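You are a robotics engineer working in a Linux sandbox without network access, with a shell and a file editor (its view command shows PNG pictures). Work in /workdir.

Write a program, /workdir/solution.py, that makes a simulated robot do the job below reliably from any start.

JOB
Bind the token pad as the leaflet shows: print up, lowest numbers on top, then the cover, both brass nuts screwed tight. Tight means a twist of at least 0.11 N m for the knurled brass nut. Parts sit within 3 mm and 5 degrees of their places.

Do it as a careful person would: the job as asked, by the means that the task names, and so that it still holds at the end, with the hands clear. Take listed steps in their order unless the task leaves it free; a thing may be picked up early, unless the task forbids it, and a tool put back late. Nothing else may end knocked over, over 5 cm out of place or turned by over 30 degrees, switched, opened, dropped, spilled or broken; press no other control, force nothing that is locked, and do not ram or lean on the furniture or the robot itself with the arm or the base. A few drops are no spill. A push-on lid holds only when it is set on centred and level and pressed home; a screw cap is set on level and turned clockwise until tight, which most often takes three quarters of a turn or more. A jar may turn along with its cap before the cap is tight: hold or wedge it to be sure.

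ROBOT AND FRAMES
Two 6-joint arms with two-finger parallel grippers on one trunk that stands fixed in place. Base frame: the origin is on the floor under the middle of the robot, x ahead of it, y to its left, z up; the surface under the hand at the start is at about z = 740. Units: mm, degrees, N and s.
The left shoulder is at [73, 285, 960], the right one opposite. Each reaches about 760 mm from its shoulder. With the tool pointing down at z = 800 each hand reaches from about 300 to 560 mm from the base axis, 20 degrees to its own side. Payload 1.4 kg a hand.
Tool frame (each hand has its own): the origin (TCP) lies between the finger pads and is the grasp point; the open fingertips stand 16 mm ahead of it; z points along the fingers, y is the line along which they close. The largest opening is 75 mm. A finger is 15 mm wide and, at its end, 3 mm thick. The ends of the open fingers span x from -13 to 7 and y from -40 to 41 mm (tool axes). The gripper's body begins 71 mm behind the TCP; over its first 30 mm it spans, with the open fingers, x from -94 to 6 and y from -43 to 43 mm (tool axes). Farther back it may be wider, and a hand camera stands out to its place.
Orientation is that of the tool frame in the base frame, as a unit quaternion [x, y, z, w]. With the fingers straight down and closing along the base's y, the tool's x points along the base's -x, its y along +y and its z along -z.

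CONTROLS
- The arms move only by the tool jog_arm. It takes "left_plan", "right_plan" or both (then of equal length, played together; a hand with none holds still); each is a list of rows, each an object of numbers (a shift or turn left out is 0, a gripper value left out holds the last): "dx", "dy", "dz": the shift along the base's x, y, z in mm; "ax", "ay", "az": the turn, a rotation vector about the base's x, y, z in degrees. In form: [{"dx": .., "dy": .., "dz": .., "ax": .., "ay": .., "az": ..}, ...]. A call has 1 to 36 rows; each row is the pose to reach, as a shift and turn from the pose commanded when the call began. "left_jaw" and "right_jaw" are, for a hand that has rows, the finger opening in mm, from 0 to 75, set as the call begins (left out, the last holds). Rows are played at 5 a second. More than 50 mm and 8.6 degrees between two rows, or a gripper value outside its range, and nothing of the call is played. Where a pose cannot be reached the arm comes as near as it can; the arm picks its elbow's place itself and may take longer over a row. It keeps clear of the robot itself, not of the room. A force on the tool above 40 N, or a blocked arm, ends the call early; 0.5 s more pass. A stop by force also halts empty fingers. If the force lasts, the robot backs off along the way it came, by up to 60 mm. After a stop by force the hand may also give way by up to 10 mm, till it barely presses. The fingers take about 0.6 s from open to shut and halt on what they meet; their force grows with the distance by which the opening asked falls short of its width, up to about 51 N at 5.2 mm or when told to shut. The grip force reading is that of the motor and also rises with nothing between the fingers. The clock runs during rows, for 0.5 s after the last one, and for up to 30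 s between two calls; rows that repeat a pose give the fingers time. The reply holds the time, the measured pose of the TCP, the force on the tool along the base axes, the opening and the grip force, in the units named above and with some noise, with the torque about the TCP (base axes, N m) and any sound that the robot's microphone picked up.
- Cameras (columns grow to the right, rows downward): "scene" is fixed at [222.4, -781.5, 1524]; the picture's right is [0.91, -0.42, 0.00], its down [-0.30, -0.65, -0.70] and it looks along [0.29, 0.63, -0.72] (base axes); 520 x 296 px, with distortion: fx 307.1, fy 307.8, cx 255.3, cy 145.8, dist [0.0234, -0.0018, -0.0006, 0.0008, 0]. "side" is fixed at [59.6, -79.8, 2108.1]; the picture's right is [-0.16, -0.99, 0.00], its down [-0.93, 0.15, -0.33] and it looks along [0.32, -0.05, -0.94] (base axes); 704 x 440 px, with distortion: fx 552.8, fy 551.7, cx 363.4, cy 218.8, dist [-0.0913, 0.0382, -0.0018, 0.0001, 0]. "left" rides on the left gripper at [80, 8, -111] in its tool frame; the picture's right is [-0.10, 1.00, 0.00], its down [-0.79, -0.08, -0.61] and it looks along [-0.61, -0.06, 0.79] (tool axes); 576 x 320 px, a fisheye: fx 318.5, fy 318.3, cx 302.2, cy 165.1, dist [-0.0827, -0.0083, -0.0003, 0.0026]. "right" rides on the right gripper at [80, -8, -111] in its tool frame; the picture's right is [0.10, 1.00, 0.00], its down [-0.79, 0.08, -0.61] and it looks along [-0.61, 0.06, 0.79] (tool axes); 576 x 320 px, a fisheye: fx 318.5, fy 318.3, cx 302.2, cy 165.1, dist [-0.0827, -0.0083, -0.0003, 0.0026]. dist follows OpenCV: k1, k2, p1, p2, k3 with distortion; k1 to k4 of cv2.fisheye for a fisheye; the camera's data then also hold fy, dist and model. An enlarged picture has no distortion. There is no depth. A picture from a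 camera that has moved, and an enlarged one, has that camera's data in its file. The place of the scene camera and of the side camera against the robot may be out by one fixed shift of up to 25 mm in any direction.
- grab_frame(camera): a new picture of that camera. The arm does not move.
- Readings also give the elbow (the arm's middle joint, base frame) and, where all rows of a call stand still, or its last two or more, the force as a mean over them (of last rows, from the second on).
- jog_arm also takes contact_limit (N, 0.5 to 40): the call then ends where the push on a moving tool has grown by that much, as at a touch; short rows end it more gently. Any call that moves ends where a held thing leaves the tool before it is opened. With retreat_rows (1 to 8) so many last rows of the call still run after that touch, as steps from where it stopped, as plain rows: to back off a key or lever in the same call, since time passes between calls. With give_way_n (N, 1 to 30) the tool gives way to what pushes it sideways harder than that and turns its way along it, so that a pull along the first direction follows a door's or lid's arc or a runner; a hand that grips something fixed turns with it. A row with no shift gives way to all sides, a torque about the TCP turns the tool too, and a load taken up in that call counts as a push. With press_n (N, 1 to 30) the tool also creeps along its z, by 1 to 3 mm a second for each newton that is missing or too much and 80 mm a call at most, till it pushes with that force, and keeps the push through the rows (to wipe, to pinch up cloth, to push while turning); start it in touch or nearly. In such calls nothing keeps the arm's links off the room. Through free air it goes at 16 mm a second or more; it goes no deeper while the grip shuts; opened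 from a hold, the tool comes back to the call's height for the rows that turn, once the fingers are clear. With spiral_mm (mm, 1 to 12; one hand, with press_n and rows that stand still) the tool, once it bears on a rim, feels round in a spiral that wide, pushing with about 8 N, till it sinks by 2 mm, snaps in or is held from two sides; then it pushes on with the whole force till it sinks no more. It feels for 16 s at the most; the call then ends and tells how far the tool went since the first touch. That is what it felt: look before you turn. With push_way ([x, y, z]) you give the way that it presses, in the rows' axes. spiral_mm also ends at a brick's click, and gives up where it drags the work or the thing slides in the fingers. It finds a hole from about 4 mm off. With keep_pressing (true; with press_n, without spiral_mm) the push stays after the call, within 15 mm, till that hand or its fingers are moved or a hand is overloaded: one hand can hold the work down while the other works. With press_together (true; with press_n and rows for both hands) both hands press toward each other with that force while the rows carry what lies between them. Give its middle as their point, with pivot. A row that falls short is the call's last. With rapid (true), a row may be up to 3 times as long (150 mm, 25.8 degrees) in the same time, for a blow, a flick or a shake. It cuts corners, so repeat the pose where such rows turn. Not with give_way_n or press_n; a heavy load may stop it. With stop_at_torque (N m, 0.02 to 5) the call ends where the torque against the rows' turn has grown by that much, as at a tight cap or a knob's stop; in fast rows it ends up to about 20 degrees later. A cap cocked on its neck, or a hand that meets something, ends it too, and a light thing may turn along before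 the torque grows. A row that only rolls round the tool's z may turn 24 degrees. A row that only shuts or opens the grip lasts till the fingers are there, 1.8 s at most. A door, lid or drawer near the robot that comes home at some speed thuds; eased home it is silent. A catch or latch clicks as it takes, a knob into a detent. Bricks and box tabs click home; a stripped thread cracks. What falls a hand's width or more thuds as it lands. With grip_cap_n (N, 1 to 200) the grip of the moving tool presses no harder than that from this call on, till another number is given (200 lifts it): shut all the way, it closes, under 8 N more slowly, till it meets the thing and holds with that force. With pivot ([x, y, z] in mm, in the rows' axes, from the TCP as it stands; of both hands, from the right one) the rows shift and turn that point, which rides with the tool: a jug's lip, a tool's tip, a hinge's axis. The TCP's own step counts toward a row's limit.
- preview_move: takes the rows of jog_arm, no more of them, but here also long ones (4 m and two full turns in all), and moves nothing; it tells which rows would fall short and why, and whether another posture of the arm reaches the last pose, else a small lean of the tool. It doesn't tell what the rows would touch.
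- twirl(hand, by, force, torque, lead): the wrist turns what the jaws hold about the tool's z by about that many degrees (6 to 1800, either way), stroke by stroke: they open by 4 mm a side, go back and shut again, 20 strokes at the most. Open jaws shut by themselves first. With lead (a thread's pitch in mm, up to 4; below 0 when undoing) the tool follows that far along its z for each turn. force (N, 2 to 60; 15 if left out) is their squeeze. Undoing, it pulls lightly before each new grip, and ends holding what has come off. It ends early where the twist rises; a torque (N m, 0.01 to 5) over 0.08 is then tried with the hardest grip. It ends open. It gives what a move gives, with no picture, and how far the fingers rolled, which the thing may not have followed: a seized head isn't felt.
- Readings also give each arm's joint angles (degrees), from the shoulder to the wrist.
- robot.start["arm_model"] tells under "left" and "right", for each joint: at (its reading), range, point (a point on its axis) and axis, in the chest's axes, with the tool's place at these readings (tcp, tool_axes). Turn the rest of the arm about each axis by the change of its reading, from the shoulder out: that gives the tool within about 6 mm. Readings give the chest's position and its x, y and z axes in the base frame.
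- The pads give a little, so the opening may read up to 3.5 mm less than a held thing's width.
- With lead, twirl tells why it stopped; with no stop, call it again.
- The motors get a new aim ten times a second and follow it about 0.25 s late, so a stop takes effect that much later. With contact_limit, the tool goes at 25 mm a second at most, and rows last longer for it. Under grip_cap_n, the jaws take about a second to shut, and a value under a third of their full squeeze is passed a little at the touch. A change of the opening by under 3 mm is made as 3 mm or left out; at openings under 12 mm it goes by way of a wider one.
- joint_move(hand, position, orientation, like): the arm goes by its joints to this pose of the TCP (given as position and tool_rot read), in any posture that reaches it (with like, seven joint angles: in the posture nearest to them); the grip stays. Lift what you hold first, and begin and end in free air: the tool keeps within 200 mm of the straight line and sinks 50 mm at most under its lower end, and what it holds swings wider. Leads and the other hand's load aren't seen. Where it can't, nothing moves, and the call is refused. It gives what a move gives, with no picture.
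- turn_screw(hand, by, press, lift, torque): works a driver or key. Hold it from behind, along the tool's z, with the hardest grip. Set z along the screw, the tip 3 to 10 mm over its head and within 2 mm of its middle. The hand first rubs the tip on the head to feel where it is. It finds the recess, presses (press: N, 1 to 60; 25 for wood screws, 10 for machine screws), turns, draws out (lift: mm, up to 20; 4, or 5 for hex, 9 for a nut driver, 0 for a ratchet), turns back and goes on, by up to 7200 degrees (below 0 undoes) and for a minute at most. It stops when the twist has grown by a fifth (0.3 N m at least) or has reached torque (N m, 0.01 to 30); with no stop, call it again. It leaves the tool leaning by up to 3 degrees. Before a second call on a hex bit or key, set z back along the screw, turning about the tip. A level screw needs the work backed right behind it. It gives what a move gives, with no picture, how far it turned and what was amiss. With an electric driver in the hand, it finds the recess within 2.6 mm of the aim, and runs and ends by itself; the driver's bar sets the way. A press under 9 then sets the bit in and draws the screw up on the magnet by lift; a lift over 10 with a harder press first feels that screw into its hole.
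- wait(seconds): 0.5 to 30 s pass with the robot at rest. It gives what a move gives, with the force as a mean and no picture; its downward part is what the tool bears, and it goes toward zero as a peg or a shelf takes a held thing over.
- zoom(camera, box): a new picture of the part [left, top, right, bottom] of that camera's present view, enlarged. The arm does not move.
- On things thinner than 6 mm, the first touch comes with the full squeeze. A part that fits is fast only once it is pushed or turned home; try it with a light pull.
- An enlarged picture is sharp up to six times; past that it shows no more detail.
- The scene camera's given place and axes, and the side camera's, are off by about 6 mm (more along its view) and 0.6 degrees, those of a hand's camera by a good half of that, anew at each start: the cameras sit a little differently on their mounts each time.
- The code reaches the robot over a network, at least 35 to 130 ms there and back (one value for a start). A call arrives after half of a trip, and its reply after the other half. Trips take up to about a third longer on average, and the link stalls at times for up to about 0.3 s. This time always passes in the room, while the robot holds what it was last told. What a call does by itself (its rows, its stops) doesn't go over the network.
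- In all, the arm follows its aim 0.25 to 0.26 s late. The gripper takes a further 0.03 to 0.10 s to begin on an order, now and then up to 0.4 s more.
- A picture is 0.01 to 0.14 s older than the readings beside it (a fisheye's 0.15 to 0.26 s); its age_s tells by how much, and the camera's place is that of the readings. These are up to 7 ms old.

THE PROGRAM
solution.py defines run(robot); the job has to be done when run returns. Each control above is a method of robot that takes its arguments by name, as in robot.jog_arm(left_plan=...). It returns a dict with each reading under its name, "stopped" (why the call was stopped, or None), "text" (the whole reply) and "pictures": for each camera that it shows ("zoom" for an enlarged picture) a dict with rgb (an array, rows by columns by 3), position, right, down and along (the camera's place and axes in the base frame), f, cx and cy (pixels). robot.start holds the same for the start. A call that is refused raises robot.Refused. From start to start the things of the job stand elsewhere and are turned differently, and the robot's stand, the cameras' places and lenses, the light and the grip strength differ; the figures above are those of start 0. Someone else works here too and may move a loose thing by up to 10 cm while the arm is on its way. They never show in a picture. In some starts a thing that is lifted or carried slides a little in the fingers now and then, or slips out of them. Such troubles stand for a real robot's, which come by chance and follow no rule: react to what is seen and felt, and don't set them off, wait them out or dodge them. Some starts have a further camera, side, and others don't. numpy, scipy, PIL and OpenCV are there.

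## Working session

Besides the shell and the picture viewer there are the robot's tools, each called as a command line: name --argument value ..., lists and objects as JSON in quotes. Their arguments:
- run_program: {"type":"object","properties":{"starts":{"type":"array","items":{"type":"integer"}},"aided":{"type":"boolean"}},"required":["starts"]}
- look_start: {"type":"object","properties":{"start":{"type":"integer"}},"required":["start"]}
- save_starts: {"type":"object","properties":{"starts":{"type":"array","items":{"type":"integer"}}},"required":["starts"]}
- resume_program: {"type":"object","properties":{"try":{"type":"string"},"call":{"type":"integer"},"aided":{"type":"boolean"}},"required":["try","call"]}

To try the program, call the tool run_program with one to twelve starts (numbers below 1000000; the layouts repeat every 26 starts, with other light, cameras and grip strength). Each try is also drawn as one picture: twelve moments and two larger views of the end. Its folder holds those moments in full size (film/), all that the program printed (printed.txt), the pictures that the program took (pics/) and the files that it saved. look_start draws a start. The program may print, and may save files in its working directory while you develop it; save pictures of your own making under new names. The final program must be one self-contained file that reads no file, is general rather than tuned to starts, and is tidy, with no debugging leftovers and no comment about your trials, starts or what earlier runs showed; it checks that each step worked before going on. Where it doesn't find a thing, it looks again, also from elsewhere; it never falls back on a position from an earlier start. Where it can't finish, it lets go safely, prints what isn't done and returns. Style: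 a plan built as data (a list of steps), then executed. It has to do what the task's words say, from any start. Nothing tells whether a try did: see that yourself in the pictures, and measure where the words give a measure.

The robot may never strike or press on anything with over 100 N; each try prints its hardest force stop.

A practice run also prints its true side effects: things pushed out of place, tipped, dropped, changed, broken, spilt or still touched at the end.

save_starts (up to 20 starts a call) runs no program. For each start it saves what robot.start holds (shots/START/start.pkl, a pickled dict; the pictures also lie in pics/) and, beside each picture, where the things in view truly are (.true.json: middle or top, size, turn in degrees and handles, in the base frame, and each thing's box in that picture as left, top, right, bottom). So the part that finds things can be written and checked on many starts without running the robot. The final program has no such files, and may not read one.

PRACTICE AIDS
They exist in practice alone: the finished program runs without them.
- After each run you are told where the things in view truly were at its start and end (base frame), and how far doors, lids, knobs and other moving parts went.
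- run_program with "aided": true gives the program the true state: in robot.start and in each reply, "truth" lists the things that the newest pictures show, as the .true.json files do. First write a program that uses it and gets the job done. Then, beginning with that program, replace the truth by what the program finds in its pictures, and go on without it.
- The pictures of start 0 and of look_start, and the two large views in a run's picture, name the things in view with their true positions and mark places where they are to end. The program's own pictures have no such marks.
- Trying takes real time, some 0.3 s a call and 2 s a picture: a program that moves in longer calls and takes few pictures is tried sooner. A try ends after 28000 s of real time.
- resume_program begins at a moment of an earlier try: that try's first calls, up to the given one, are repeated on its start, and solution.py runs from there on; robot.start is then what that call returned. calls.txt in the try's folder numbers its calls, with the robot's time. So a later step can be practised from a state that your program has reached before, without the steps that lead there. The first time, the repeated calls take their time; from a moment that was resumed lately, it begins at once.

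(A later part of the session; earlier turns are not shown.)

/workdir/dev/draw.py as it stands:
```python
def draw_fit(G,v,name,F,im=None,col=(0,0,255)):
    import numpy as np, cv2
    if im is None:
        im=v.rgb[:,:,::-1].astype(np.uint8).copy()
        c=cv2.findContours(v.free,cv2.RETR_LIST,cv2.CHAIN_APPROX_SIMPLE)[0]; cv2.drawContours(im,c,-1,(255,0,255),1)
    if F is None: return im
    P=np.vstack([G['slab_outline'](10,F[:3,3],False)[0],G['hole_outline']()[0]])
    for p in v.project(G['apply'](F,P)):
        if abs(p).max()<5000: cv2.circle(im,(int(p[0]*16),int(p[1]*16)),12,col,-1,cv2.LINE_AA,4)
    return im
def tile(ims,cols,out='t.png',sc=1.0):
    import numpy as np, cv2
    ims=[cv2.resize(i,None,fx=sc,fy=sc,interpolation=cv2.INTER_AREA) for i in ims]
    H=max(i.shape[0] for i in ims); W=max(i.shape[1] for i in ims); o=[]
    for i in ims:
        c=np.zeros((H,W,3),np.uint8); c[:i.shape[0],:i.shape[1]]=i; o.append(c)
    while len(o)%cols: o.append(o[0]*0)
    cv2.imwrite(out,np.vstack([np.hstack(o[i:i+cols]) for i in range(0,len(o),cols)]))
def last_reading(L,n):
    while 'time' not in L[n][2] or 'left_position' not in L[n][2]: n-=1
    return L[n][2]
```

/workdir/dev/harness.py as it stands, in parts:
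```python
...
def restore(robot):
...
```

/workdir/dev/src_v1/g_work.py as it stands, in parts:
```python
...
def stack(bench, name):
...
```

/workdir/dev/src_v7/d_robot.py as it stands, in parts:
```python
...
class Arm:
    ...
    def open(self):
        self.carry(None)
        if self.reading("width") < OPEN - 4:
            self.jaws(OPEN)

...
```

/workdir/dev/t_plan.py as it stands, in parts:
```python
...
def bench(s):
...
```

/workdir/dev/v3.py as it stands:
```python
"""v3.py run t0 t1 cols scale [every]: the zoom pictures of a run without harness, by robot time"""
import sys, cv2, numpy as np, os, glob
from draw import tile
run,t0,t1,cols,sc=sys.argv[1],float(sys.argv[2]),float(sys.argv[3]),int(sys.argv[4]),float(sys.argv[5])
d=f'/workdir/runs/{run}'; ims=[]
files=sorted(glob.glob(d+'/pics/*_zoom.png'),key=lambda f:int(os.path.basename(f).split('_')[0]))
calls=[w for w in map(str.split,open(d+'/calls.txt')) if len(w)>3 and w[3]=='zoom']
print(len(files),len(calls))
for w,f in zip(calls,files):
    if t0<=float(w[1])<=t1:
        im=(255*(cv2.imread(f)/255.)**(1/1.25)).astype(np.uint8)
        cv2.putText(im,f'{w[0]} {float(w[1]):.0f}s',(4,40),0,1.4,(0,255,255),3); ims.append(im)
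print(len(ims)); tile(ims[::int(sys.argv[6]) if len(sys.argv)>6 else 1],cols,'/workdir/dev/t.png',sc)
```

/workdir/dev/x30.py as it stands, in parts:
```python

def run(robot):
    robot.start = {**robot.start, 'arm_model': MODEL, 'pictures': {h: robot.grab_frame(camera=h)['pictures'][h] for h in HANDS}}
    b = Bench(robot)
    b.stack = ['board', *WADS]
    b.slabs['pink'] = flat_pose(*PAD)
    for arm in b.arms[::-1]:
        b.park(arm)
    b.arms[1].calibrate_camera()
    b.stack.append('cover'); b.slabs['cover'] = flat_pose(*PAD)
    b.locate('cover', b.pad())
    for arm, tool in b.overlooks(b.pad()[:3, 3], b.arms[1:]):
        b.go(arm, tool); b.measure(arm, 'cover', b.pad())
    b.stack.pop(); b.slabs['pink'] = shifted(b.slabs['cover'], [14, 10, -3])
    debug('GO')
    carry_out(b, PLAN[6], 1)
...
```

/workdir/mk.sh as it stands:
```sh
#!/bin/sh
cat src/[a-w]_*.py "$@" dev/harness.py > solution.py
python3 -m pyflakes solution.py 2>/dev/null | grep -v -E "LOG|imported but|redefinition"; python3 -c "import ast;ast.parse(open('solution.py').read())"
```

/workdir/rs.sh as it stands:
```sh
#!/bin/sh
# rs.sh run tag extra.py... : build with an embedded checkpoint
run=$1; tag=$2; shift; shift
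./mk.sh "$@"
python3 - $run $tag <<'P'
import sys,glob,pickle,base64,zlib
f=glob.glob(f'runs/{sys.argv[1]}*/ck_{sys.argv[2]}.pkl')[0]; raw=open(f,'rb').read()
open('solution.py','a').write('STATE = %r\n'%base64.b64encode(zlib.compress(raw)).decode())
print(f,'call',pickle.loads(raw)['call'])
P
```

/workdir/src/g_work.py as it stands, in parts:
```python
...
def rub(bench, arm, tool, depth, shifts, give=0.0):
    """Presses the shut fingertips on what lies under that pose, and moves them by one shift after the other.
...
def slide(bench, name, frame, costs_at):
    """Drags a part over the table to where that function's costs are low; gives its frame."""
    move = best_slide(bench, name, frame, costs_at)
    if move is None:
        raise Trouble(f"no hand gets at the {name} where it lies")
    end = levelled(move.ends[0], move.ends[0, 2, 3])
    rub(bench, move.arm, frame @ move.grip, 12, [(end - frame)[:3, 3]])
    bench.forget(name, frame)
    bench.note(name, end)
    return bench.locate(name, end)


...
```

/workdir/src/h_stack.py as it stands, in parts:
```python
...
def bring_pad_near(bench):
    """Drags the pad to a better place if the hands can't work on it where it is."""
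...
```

View /workdir/runs/070_start84/film.png

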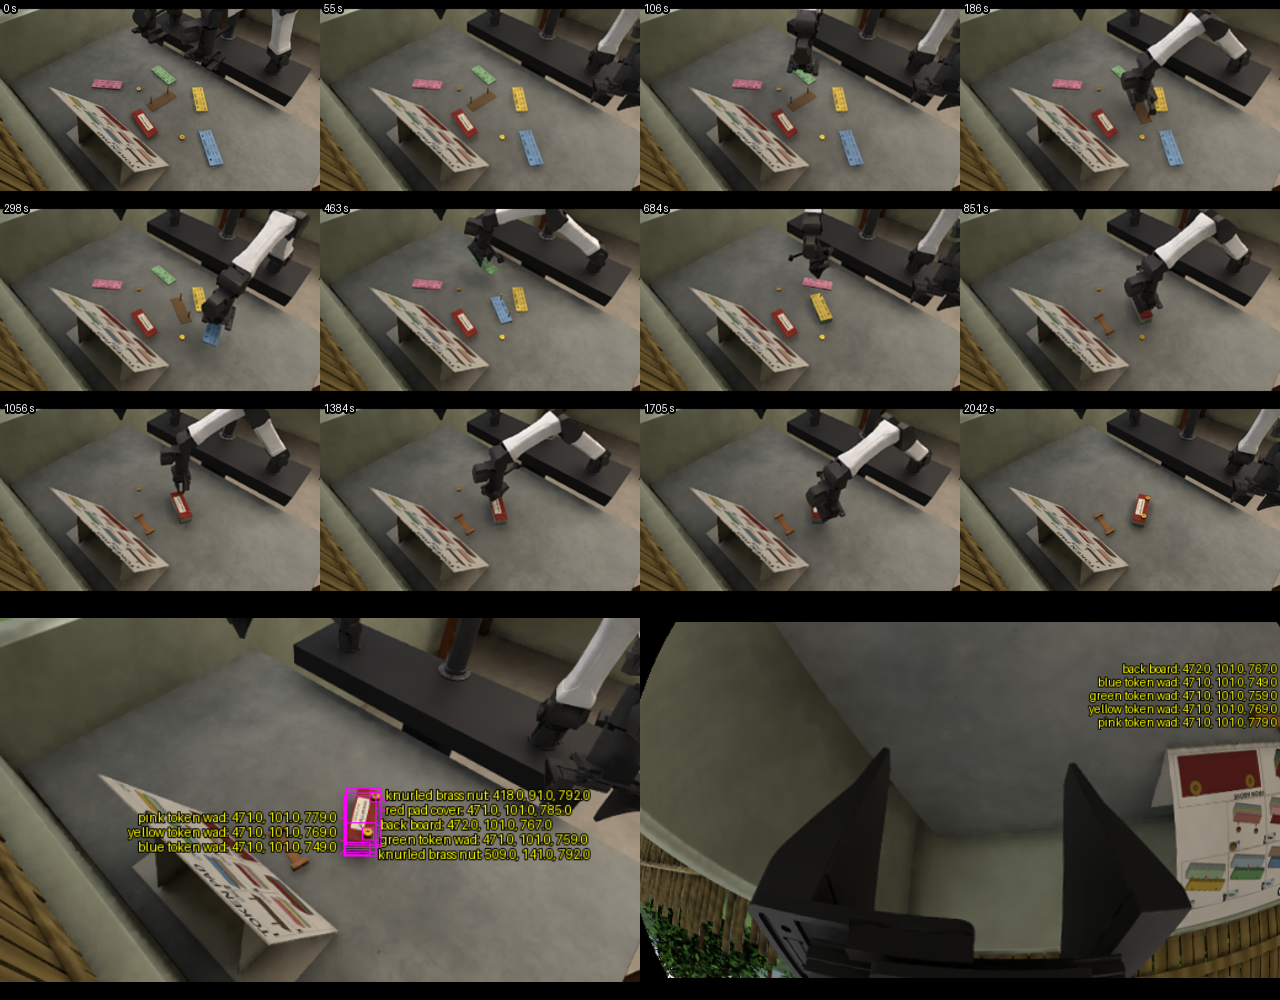

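```bash
cd /workdir; cp -r src dev/src_v9; python3 - <<'E'
from dev.sub import sub
sub('src/g_work.py',
('''    """Drags a part over the table to where that function's costs are low; gives its frame."""
''','''    """Drags a part over the table to where that function's costs are low; gives its frame.
    The fuller the pad, the harder the fingertips bear on it."""
'''),
('''    rub(bench, move.arm, frame @ move.grip, 12, [(end - frame)[:3, 3]])
''','''    depth = 12 + (4 * bench.stack.index(name) if name in bench.stack else 0)
    rub(bench, move.arm, frame @ move.grip, depth, [(end - frame)[:3, 3]])
'''))
open('dev/x31.py','w').write('''
def run(robot):
    b = restore(robot)
    bring_pad_near(b)
''')
E
./rs.sh 070_start84 first7 dev/x31.py
```

```text
runs/070_start84/ck_first7.pkl call 828
```

resume_program --try "070_start84" --call 828

```text
start 84: the program ran to its end; ended at 1473 s after 19 calls; force stops 0; side effects: none; picture: runs/071_start84/film.png
truly, at the start (base frame, mm): back board middle [480.0, -13.0, 767.0], turned 172.0 degrees; blue token wad middle [525.0, 298.0, 745.0], turned -128.0 degrees; green token wad middle [345.0, -125.0, 745.0], turned -98.0 degrees; yellow token wad middle [348.0, 117.0, 745.0], turned -135.0 degrees; pink token wad middle [599.0, -290.0, 745.0], turned -52.0 degrees; red pad cover middle [634.0, 21.0, 755.0], turned -103.0 degrees; knurled brass nut middle [570.0, 187.0, 745.0], turned -154.0 degrees; knurled brass nut middle [509.0, -147.0, 745.0], turned 101.0 degrees; cover rest middle [634.0, 21.0, 747.0], turned -103.0 degrees
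truly, at the end (base frame, mm): back board middle [431.0, 119.0, 767.0], turned 50.0 degrees; blue token wad middle [431.0, 119.0, 749.0], turned 50.0 degrees; green token wad middle [431.0, 119.0, 759.0], turned 50.0 degrees; yellow token wad middle [431.0, 119.0, 769.0], turned 50.0 degrees; pink token wad middle [431.0, 119.0, 779.0], turned 50.0 degrees; red pad cover middle [431.0, 119.0, 785.0], turned 50.0 degrees; knurled brass nut middle [385.0, 90.0, 792.0], turned -26.0 degrees; knurled brass nut middle [509.0, -147.0, 745.0], turned 101.0 degrees; cover rest middle [634.0, 21.0, 747.0], turned -104.0 degrees; leaflet middle [798.0, 17.0, 873.0], turned -89.0 degrees
real 57 calls 19
```

```bash
cd /workdir; grep -E "slide|rub|drag" runs/071_start84/dbg.txt | cut -c1-140; python3 dev/final.py; cp solution.py dev/final_v2.py; grep -n -i -E "debug|checkpoint|open\(|pickle|truth|trial|start [0-9]" solution.py; grep -n "^import\|^from" solution.py; tail -45 solution.py; md5sum solution.py
```

```text
4 slide cover left 34 grip [20.  0. 16.] 0 by [-53.62  45.     0.  ] [ 69.95 135.27]
8 rub [ 2.15 -0.94 -2.18 -0.3  -0.85  0.13] [-0.7 -1.6 12.2]
13 drag [-53.62  45.     0.  ] [-31.13  33.32   0.02] [ 3.2 -3.5  7.9]
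unused ['run']
lines 2158 long []
8:import collections
9:import copy
10:import itertools
12:import cv2
13:import numpy as np
14:from scipy.spatial import ConvexHull, cKDTree
15:from scipy.spatial.transform import Rotation
    if top is None or top[2] > bench.slabs["cover"][2, 3] + NUT_HEIGHT + 4:
        raise Trouble("the nut isn't down on the cover")


# ---------------------------------------------------------------- the plan

def withdraw(bench):
    let_go(bench)
    for arm in bench.arms:
        bench.park(arm)


Step = collections.namedtuple("Step", "title action arguments")
PLAN = [
    Step("find the parts", Bench.survey, ()),
    Step("lay the back board within easy reach", place_board, ()),
    *[Step(f"put the {name} wad on the posts", stack, (name,)) for name in WADS],
    Step("put the cover on", stack, ("cover",)),
    Step("screw the first nut tight", screw, (0,)),
    Step("screw the second nut tight", screw, (1,)),
    Step("take the hands away", withdraw, ()),
]


def carry_out(bench, step, tries=8):
    """Does a step; after a trouble it empties the hands and starts the step anew."""
    for number in range(tries):
        try:
            if number:
                let_go(bench)
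            step.action(bench, *step.arguments)
            return True
        except (Trouble, ValueError, LookupError, cv2.error) as trouble:
            print(f"Trouble: {trouble}")
    return False


def run(robot):
    bench = Bench(robot)
    for number, step in enumerate(PLAN):
        if not carry_out(bench, step):
            carry_out(bench, PLAN[-1], 3)
            print("Not done: " + "; ".join(step.title for step in PLAN[number:-1] or PLAN[-1:]))
            return
    print("Done: the pad is bound")
4e46b945bb204251fef58ea17170ea33  solution.py
```

run_program --starts '[94,95,96,97,98,99,100,101,102,103,104,105]'

```text
start 94: the program ran to its end; ended at 1640 s after 933 calls; force stops 0; side effects: none; picture: runs/072_start94/film.png
truly, at the start (base frame, mm): back board middle [519.0, -85.0, 767.0], turned -76.0 degrees; blue token wad middle [336.0, 141.0, 745.0], turned 133.0 degrees; green token wad middle [351.0, -183.0, 745.0], turned -19.0 degrees; yellow token wad middle [376.0, -30.0, 745.0], turned 108.0 degrees; pink token wad middle [549.0, -299.0, 745.0], turned 61.0 degrees; red pad cover middle [611.0, -73.0, 755.0], turned -92.0 degrees; knurled brass nut middle [498.0, 126.0, 745.0], turned 97.0 degrees; knurled brass nut middle [669.0, -332.0, 745.0], turned 136.0 degrees; cover rest middle [611.0, -73.0, 747.0], turned -92.0 degrees
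truly, at the end (base frame, mm): back board middle [485.0, -294.0, 767.0], turned 18.0 degrees; blue token wad middle [484.0, -294.0, 749.0], turned 17.0 degrees; green token wad middle [485.0, -294.0, 759.0], turned 18.0 degrees; yellow token wad middle [485.0, -294.0, 769.0], turned 18.0 degrees; pink token wad middle [485.0, -294.0, 779.0], turned 17.0 degrees; red pad cover middle [485.0, -294.0, 785.0], turned 18.0 degrees; knurled brass nut middle [530.0, -262.0, 792.0], turned -77.0 degrees; knurled brass nut middle [430.0, -293.0, 792.0], turned 25.0 degrees
Trouble: the nut slipped from the left hand
Done: the pad is bound

start 95: the program ran to its end; ended at 1425 s after 811 calls; force stops 0; side effects: none; picture: runs/072_start95/film.png
truly, at the start (base frame, mm): back board middle [516.0, -98.0, 767.0], turned -119.0 degrees; blue token wad middle [578.0, 242.0, 745.0], turned -112.0 degrees; green token wad middle [317.0, -237.0, 745.0], turned 26.0 degrees; yellow token wad middle [424.0, 82.0, 745.0], turned -112.0 degrees; pink token wad middle [535.0, -440.0, 745.0], turned 53.0 degrees; red pad cover middle [683.0, -171.0, 755.0], turned -65.0 degrees; knurled brass nut middle [380.0, 249.0, 745.0], turned -68.0 degrees; knurled brass nut middle [519.0, -207.0, 745.0], turned 57.0 degrees; cover rest middle [683.0, -171.0, 747.0], turned -65.0 degrees
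truly, at the end (base frame, mm): back board middle [419.0, -78.0, 767.0], turned 151.0 degrees; blue token wad middle [419.0, -79.0, 749.0], turned 151.0 degrees; green token wad middle [419.0, -79.0, 759.0], turned 151.0 degrees; yellow token wad middle [419.0, -78.0, 769.0], turned 151.0 degrees; pink token wad middle [419.0, -78.0, 779.0], turned 151.0 degrees; red pad cover middle [419.0, -78.0, 785.0], turned 151.0 degrees; knurled brass nut middle [365.0, -68.0, 792.0], turned -65.0 degrees; knurled brass nut middle [456.0, -119.0, 792.0], turned 40.0 degrees
Done: the pad is bound

start 96: the program ran to its end; ended at 1598 s after 913 calls; force stops 0; side effects: none; picture: runs/072_start96/film.png
truly, at the start (base frame, mm): back board middle [434.0, 162.0, 767.0], turned -21.0 degrees; blue token wad middle [616.0, 91.0, 745.0], turned -166.0 degrees; green token wad middle [402.0, -330.0, 745.0], turned -83.0 degrees; yellow token wad middle [321.0, -8.0, 745.0], turned 161.0 degrees; pink token wad middle [620.0, -262.0, 745.0], turned -49.0 degrees; red pad cover middle [531.0, -60.0, 755.0], turned -111.0 degrees; knurled brass nut middle [567.0, 212.0, 745.0], turned -7.0 degrees; knurled brass nut middle [585.0, -499.0, 745.0], turned -168.0 degrees
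truly, at the end (base frame, mm): back board middle [445.0, 162.0, 767.0], turned -40.0 degrees; blue token wad middle [444.0, 162.0, 749.0], turned -40.0 degrees; green token wad middle [445.0, 161.0, 759.0], turned -40.0 degrees; yellow token wad middle [444.0, 161.0, 769.0], turned -40.0 degrees; pink token wad middle [445.0, 162.0, 779.0], turned -40.0 degrees; red pad cover middle [444.0, 162.0, 785.0], turned -40.0 degrees; knurled brass nut middle [416.0, 208.0, 792.0], turned 109.0 degrees; knurled brass nut middle [495.0, 141.0, 792.0], turned 169.0 degrees
Done: the pad is bound

start 97: the program ran to its end; ended at 1436 s after 964 calls; force stops 0; side effects: none; picture: runs/072_start97/film.png
truly, at the start (base frame, mm): back board middle [485.0, 65.0, 767.0], turned -132.0 degrees; blue token wad middle [615.0, 340.0, 745.0], turned -54.0 degrees; green token wad middle [364.0, -203.0, 745.0], turned -73.0 degrees; yellow token wad middle [404.0, 311.0, 745.0], turned -74.0 degrees; pink token wad middle [617.0, -106.0, 745.0], turned 44.0 degrees; red pad cover middle [635.0, 130.0, 755.0], turned -62.0 degrees; knurled brass nut middle [490.0, 337.0, 745.0], turned -36.0 degrees; knurled brass nut middle [254.0, 30.0, 745.0], turned -75.0 degrees; cover rest middle [635.0, 130.0, 747.0], turned -62.0 degrees
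truly, at the end (base frame, mm): back board middle [394.0, 88.0, 767.0], turned 60.0 degrees; blue token wad middle [394.0, 88.0, 749.0], turned 60.0 degrees; green token wad middle [395.0, 88.0, 759.0], turned 60.0 degrees; yellow token wad middle [394.0, 87.0, 769.0], turned 60.0 degrees; pink token wad middle [395.0, 88.0, 779.0], turned 60.0 degrees; red pad cover middle [405.0, 77.0, 785.0], turned 60.0 degrees; knurled brass nut middle [490.0, 337.0, 745.0], turned -36.0 degrees; knurled brass nut middle [280.0, 120.0, 745.0], turned 98.0 degrees
Trouble: the blue slipped from the left hand
Trouble: the pink isn't where it was
Trouble: the cover slipped from the left hand
Trouble: the cover slipped from the right hand
Trouble: the post can't be made out
Trouble: the post can't be made out
Trouble: the post can't be made out
Trouble: the post can't be made out
Trouble: the post can't be made out
Trouble: the post can't be made out
Trouble: the post can't be made out
Trouble: the post can't be made out
Not done: screw the first nut tight; screw the second nut tight

start 98: the program ran to its end; ended at 1821 s after 1063 calls; force stops 0; side effects: none; picture: runs/072_start98/film.png
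truly, at the start (base frame, mm): back board middle [478.0, -94.0, 767.0], turned 146.0 degrees; blue token wad middle [635.0, 126.0, 745.0], turned -104.0 degrees; green token wad middle [370.0, -351.0, 745.0], turned 29.0 degrees; yellow token wad middle [400.0, 198.0, 745.0], turned 58.0 degrees; pink token wad middle [592.0, -368.0, 745.0], turned 15.0 degrees; red pad cover middle [630.0, -59.0, 755.0], turned -87.0 degrees; knurled brass nut middle [402.0, 58.0, 745.0], turned 20.0 degrees; knurled brass nut middle [588.0, -267.0, 745.0], turned 42.0 degrees
truly, at the end (base frame, mm): back board middle [316.0, -63.0, 767.0], turned 138.0 degrees; blue token wad middle [316.0, -63.0, 749.0], turned 138.0 degrees; green token wad middle [316.0, -63.0, 759.0], turned 138.0 degrees; yellow token wad middle [316.0, -63.0, 769.0], turned 138.0 degrees; pink token wad middle [316.0, -63.0, 779.0], turned 138.0 degrees; red pad cover middle [316.0, -63.0, 785.0], turned 138.0 degrees; knurled brass nut middle [344.0, -110.0, 792.0], turned -48.0 degrees; knurled brass nut middle [266.0, -41.0, 792.0], turned -44.0 degrees
Trouble: the green slipped from the right hand
Trouble: the green slipped from the right hand
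Trouble: the green has slid to the fingers' ends
Trouble: the green slipped from the right hand
Trouble: the green has slid to the fingers' ends
Trouble: the nut isn't down on the cover
Done: the pad is bound

start 99: the program ran to its end; ended at 1544 s after 901 calls; force stops 0; side effects: none; picture: runs/072_start99/film.png
truly, at the start (base frame, mm): back board middle [463.0, 4.0, 767.0], turned -91.0 degrees; blue token wad middle [619.0, 367.0, 745.0], turned -17.0 degrees; green token wad middle [333.0, -40.0, 745.0], turned -103.0 degrees; yellow token wad middle [376.0, 205.0, 745.0], turned -62.0 degrees; pink token wad middle [644.0, -168.0, 745.0], turned 90.0 degrees; red pad cover middle [603.0, 35.0, 755.0], turned -103.0 degrees; knurled brass nut middle [512.0, 199.0, 745.0], turned -40.0 degrees; knurled brass nut middle [411.0, -136.0, 745.0], turned 117.0 degrees
truly, at the end (base frame, mm): back board middle [442.0, 93.0, 767.0], turned 33.0 degrees; blue token wad middle [442.0, 92.0, 749.0], turned 33.0 degrees; green token wad middle [442.0, 92.0, 759.0], turned 33.0 degrees; yellow token wad middle [442.0, 93.0, 769.0], turned 33.0 degrees; pink token wad middle [441.0, 93.0, 779.0], turned 33.0 degrees; red pad cover middle [442.0, 93.0, 785.0], turned 33.0 degrees; knurled brass nut middle [389.0, 79.0, 792.0], turned -135.0 degrees; knurled brass nut middle [476.0, 136.0, 792.0], turned -155.0 degrees
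Done: the pad is bound

start 100: the program ran to its end; ended at 1555 s after 880 calls; force stops 0; side effects: none; picture: runs/072_start100/film.png
truly, at the start (base frame, mm): back board middle [463.0, -104.0, 767.0], turned 64.0 degrees; blue token wad middle [603.0, 103.0, 745.0], turned -25.0 degrees; green token wad middle [368.0, -287.0, 745.0], turned -88.0 degrees; yellow token wad middle [394.0, 68.0, 745.0], turned -170.0 degrees; pink token wad middle [615.0, -313.0, 745.0], turned -148.0 degrees; red pad cover middle [572.0, -116.0, 755.0], turned -89.0 degrees; knurled brass nut middle [466.0, 321.0, 745.0], turned 39.0 degrees; knurled brass nut middle [307.0, -362.0, 745.0], turned -15.0 degrees; cover rest middle [572.0, -116.0, 747.0], turned -89.0 degrees
truly, at the end (base frame, mm): back board middle [457.0, -76.0, 767.0], turned 100.0 degrees; blue token wad middle [457.0, -76.0, 749.0], turned 100.0 degrees; green token wad middle [457.0, -76.0, 759.0], turned 100.0 degrees; yellow token wad middle [457.0, -76.0, 769.0], turned 100.0 degrees; pink token wad middle [456.0, -76.0, 779.0], turned 100.0 degrees; red pad cover middle [457.0, -76.0, 785.0], turned 100.0 degrees; knurled brass nut middle [431.0, -27.0, 792.0], turned -132.0 degrees; knurled brass nut middle [449.0, -130.0, 792.0], turned 37.0 degrees; cover rest middle [572.0, -116.0, 747.0], turned -89.0 degrees
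Trouble: the blue slipped from the left hand
Done: the pad is bound

start 101: the program ran to its end; ended at 1595 s after 930 calls; force stops 0; side effects: none; picture: runs/072_start101/film.png
truly, at the start (base frame, mm): back board middle [424.0, 137.0, 767.0], turned 173.0 degrees; blue token wad middle [481.0, 21.0, 745.0], turned -154.0 degrees; green token wad middle [419.0, -198.0, 745.0], turned -147.0 degrees; yellow token wad middle [373.0, 333.0, 745.0], turned -151.0 degrees; pink token wad middle [683.0, -328.0, 745.0], turned -71.0 degrees; red pad cover middle [615.0, 12.0, 755.0], turned -91.0 degrees; knurled brass nut middle [667.0, 318.0, 745.0], turned 22.0 degrees; knurled brass nut middle [359.0, -381.0, 745.0], turned -68.0 degrees; leaflet middle [764.0, 41.0, 873.0], turned -89.0 degrees
truly, at the end (base frame, mm): back board middle [414.0, 149.0, 767.0], turned -127.0 degrees; blue token wad middle [414.0, 149.0, 749.0], turned -127.0 degrees; green token wad middle [414.0, 149.0, 759.0], turned -127.0 degrees; yellow token wad middle [414.0, 149.0, 769.0], turned -127.0 degrees; pink token wad middle [414.0, 149.0, 779.0], turned -127.0 degrees; red pad cover middle [414.0, 149.0, 785.0], turned -127.0 degrees; knurled brass nut middle [459.0, 180.0, 792.0], turned -44.0 degrees; knurled brass nut middle [396.0, 98.0, 792.0], turned 43.0 degrees
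Trouble: the green isn't where it was
Done: the pad is bound

start 102: the program ran to its end; ended at 1551 s after 874 calls; force stops 0; side effects: none; picture: runs/072_start102/film.png
truly, at the start (base frame, mm): back board middle [498.0, -142.0, 767.0], turned -93.0 degrees; blue token wad middle [523.0, 46.0, 745.0], turned -15.0 degrees; green token wad middle [316.0, -178.0, 745.0], turned 153.0 degrees; yellow token wad middle [271.0, -7.0, 745.0], turned 85.0 degrees; pink token wad middle [526.0, -451.0, 745.0], turned -103.0 degrees; red pad cover middle [621.0, -182.0, 755.0], turned -89.0 degrees; knurled brass nut middle [681.0, 51.0, 745.0], turned -55.0 degrees; knurled brass nut middle [305.0, -348.0, 745.0], turned 10.0 degrees; cover rest middle [621.0, -182.0, 747.0], turned -89.0 degrees
truly, at the end (base frame, mm): back board middle [502.0, -170.0, 767.0], turned 81.0 degrees; blue token wad middle [502.0, -171.0, 749.0], turned 81.0 degrees; green token wad middle [502.0, -171.0, 759.0], turned 82.0 degrees; yellow token wad middle [502.0, -171.0, 769.0], turned 82.0 degrees; pink token wad middle [502.0, -171.0, 779.0], turned 82.0 degrees; red pad cover middle [502.0, -171.0, 785.0], turned 81.0 degrees; knurled brass nut middle [493.0, -116.0, 792.0], turned 169.0 degrees; knurled brass nut middle [477.0, -219.0, 792.0], turned 58.0 degrees; cover rest middle [621.0, -182.0, 747.0], turned -89.0 degrees
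Trouble: the pink slipped from the right hand
Done: the pad is bound

start 103: the program ran to its end; ended at 1668 s after 940 calls; force stops 0; side effects: none; picture: runs/072_start103/film.png
truly, at the start (base frame, mm): back board middle [474.0, 164.0, 767.0], turned -167.0 degrees; blue token wad middle [550.0, 17.0, 745.0], turned 177.0 degrees; green token wad middle [476.0, -229.0, 745.0], turned -41.0 degrees; yellow token wad middle [716.0, 185.0, 745.0], turned 2.0 degrees; pink token wad middle [451.0, -70.0, 745.0], turned 3.0 degrees; red pad cover middle [623.0, -130.0, 755.0], turned -111.0 degrees; knurled brass nut middle [480.0, 245.0, 745.0], turned 122.0 degrees; knurled brass nut middle [653.0, -278.0, 745.0], turned -62.0 degrees
truly, at the end (base frame, mm): back board middle [419.0, 152.0, 767.0], turned 93.0 degrees; blue token wad middle [419.0, 151.0, 749.0], turned 93.0 degrees; green token wad middle [419.0, 151.0, 759.0], turned 93.0 degrees; yellow token wad middle [419.0, 151.0, 769.0], turned 93.0 degrees; pink token wad middle [419.0, 151.0, 779.0], turned 93.0 degrees; red pad cover middle [419.0, 151.0, 785.0], turned 93.0 degrees; knurled brass nut middle [405.0, 99.0, 792.0], turned 74.0 degrees; knurled brass nut middle [400.0, 203.0, 792.0], turned 94.0 degrees
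Trouble: the green slipped from the right hand
Trouble: the pink slipped from the right hand
Trouble: the cover slipped from the left hand
Trouble: the nut slipped from the right hand
Done: the pad is bound

start 104: the program ran to its end; ended at 2374 s after 1071 calls; force stops 0; side effects: none; picture: runs/072_start104/film.png
truly, at the start (base frame, mm): back board middle [491.0, -178.0, 767.0], turned -77.0 degrees; blue token wad middle [608.0, 23.0, 745.0], turned -124.0 degrees; green token wad middle [320.0, -291.0, 745.0], turned 174.0 degrees; yellow token wad middle [329.0, -62.0, 745.0], turned 60.0 degrees; pink token wad middle [480.0, -463.0, 745.0], turned -11.0 degrees; red pad cover middle [601.0, -179.0, 755.0], turned -84.0 degrees; knurled brass nut middle [648.0, 178.0, 745.0], turned -53.0 degrees; knurled brass nut middle [663.0, -483.0, 745.0], turned 33.0 degrees
truly, at the end (base frame, mm): back board middle [463.0, -171.0, 767.0], turned 120.0 degrees; blue token wad middle [464.0, -171.0, 749.0], turned 120.0 degrees; green token wad middle [464.0, -170.0, 759.0], turned 120.0 degrees; yellow token wad middle [464.0, -171.0, 769.0], turned 120.0 degrees; pink token wad middle [463.0, -170.0, 779.0], turned 120.0 degrees; red pad cover middle [464.0, -171.0, 785.0], turned 120.0 degrees; knurled brass nut middle [648.0, 178.0, 745.0], turned -53.0 degrees; knurled brass nut middle [665.0, -584.0, 745.0], turned 16.0 degrees; cover rest middle [601.0, -179.0, 747.0], turned -85.0 degrees
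Trouble: the nut isn't where it was
Trouble: the nut doesn't come to lie handily
Trouble: the nut doesn't come to lie handily
Trouble: the nut doesn't come to lie handily
Trouble: the nut doesn't come to lie handily
Trouble: the nut doesn't come to lie handily
Trouble: the nut doesn't come to lie handily
Trouble: the nut doesn't come to lie handily
Not done: screw the first nut tight; screw the second nut tight

start 105: the program ran to its end; ended at 1873 s after 1052 calls; force stops 0; side effects: none; picture: runs/072_start105/film.png
truly, at the start (base frame, mm): back board middle [453.0, 81.0, 767.0], turned -84.0 degrees; blue token wad middle [681.0, 407.0, 745.0], turned 24.0 degrees; green token wad middle [588.0, -180.0, 745.0], turned -74.0 degrees; yellow token wad middle [453.0, 386.0, 745.0], turned -45.0 degrees; pink token wad middle [318.0, 40.0, 745.0], turned 156.0 degrees; red pad cover middle [584.0, 37.0, 755.0], turned -81.0 degrees; knurled brass nut middle [424.0, 215.0, 745.0], turned -19.0 degrees; knurled brass nut middle [659.0, 69.0, 745.0], turned -69.0 degrees
truly, at the end (base frame, mm): back board middle [412.0, 91.0, 767.0], turned -36.0 degrees; blue token wad middle [412.0, 91.0, 749.0], turned -36.0 degrees; green token wad middle [412.0, 91.0, 759.0], turned -36.0 degrees; yellow token wad middle [412.0, 91.0, 769.0], turned -36.0 degrees; pink token wad middle [412.0, 91.0, 779.0], turned -36.0 degrees; red pad cover middle [412.0, 91.0, 785.0], turned -36.0 degrees; knurled brass nut middle [380.0, 136.0, 792.0], turned -16.0 degrees; knurled brass nut middle [464.0, 74.0, 792.0], turned -55.0 degrees
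Trouble: the blue slipped from the left hand
Trouble: the green isn't where it was
Trouble: the green slipped from the right hand
Trouble: the pink slipped from the right hand
Trouble: the cover slipped from the left hand
Trouble: the fingers don't get down beside the cover
Trouble: the fingers haven't got the cover
Done: the pad is bound
```

```bash
cd /workdir; cp -r src dev/src_v10; cd dev; python3 v3.py 072_start97 640 900 8 0.29; cp t.png t97.png; python3 v3.py 072_start104 640 1050 8 0.29; cp t.png t104.png
```

```text
351 351
50
260 260
33
```

View /workdir/dev/t97.png

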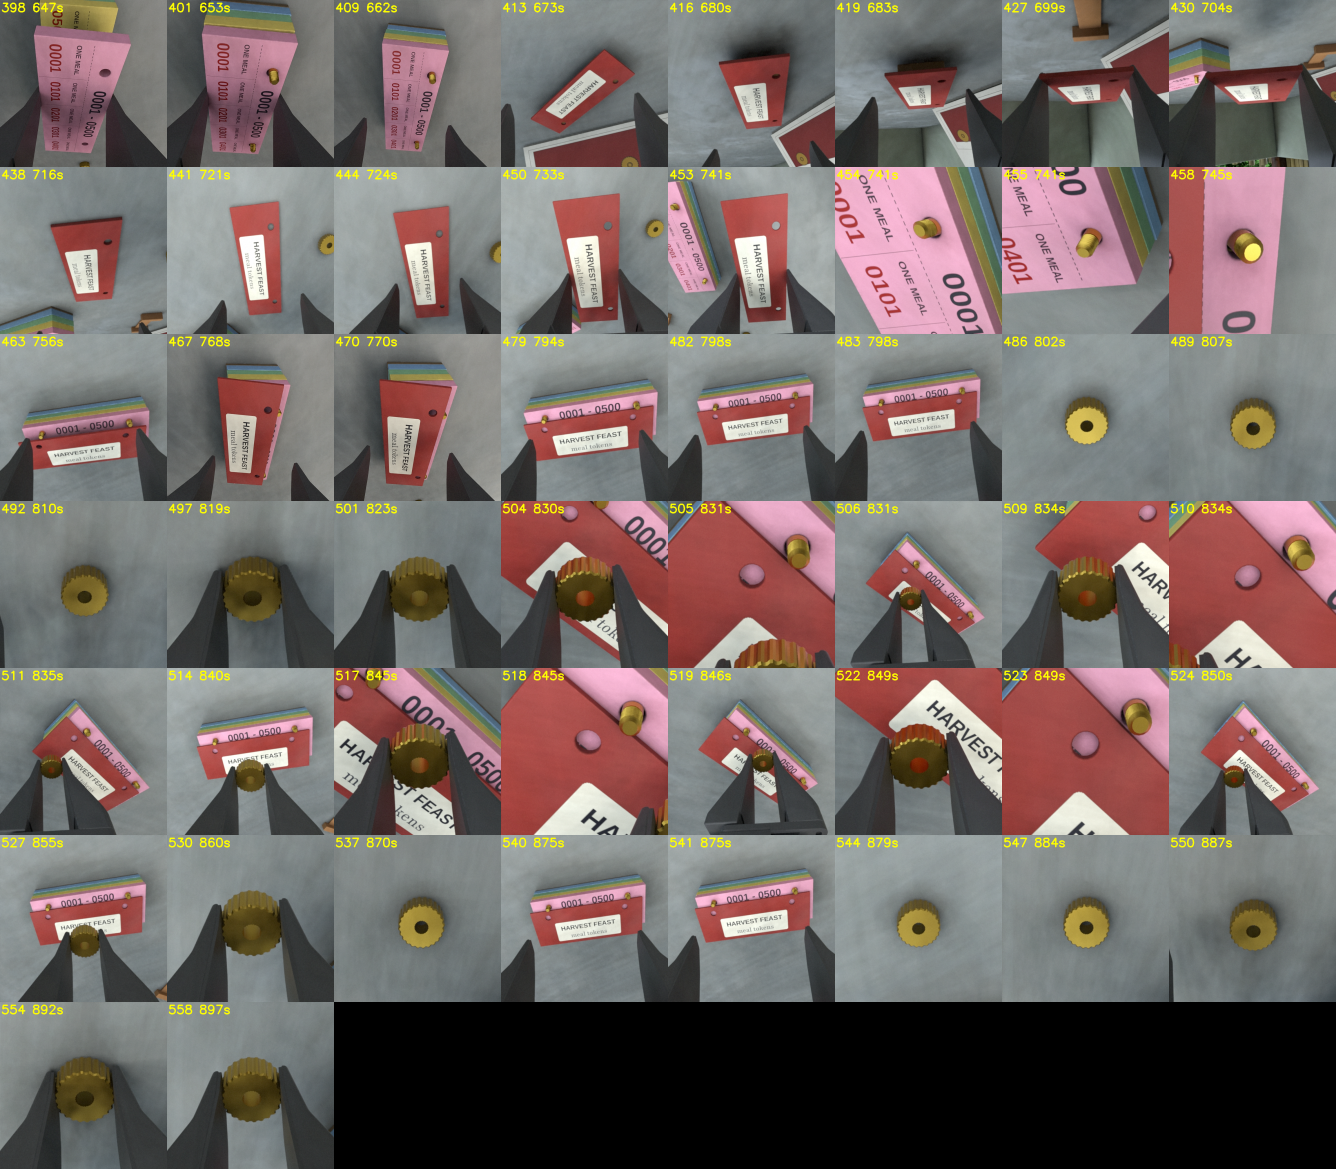

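View /workdir/dev/t104.png

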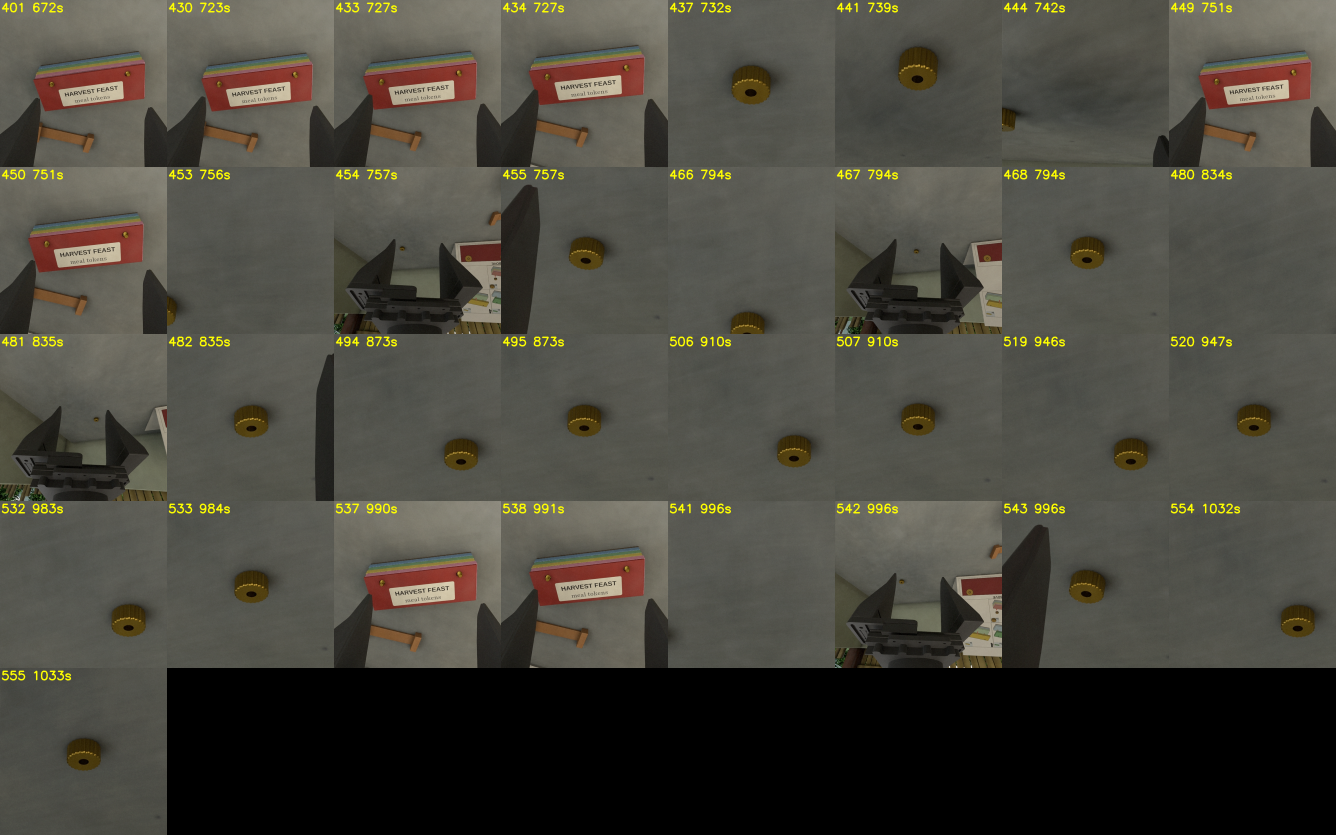

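```bash
cd /workdir; sed -n '455,482p' runs/072_start104/calls.txt | cut -c1-140; cat dev/t_plan.py | head -30; ./mk.sh; cd dev; python3 v3.py 072_start98 1150 1900 9 0.26; cp t.png t98.png
```

```text
455 756.8 s zoom
456 763.3 s jog_arm
457 768.5 s jog_arm
458 773.0 s jog_arm
459 775.6 s jog_arm
460 780.3 s jog_arm
461 782.3 s jog_arm
462 784.5 s jog_arm
463 786.5 s jog_arm
464 792.4 s jog_arm
465 793.5 s wait
466 793.6 s zoom
467 794.1 s zoom
468 794.3 s zoom
469 801.0 s jog_arm
470 806.2 s jog_arm
471 810.8 s jog_arm
472 813.7 s jog_arm
473 819.9 s jog_arm
474 821.9 s jog_arm
475 824.2 s jog_arm
476 826.2 s jog_arm
477 827.2 s jog_arm
478 833.3 s jog_arm
479 834.4 s wait
480 834.5 s zoom
481 835.0 s zoom
482 835.1 s zoom
from common import *
import numpy as np, time
np.set_printoptions(suppress=True,precision=0,linewidth=190)
G=lib('a_geom','b_cam','c_vision','d_robot','e_bench','f_plan'); globals().update(G)
LINES=[]
G['debug']=lambda *a: LINES.append(a)
class R:
    class Refused(Exception): pass
def bench(s):
    d,T=shot(s); r=R(); r.start=d; b=Bench(r)
    for t in T:
        F=flat_pose(*t['centre'][:2],t['foot_top_z'][1],t['yaw']); n=t['name']
        if 'nut' in n: b.note('nut',F)
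        elif 'wad' in n: b.note(n.split()[0],F)
        elif 'pad cover' in n: b.note('cover',F)
        elif 'board' in n: b.note('board',levelled(F,743.7))
    return b
if __name__=='__main__':
  for s in range(26):
    b=bench(s); t=time.time(); c=site_costs(b,b.pad()[None])[0]; out=[f'{s:2d} board {b.pad()[:2,3]} cost {c:.0f}']
    if c>30:
        spots,costs=free_spots(b,'board',b.pad()); sc=site_costs(b,spots)
        m=best_move(b,'board',b.pad(),spots,costs+3*sc+0.1*distance(spots,b.pad()),False)
        if m: out.append(f'-> {m.ends[0][:2,3]} turn {wrap(yaw_of(m.ends[0])-yaw_of(b.pad())):.0f} c{site_costs(b,m.ends[:1])[0]:.0f}'); b.slabs['board']=m.ends[0]
        else: out.append('NO BOARD MOVE')
    post=0
    for name in (*WADS,'cover','nut','nut'):
        F=b.nuts[0] if name=='nut' else b.slabs[name]; o=name[:2]+':'
        for k in range(4):
            goals=np.array([pose(b.heads()[post]+5*UP,turn(UP,y)) for y in range(0,360,20)]) if name=='nut' else b.pad(THICKNESS[name])[None]
241 241
51
```

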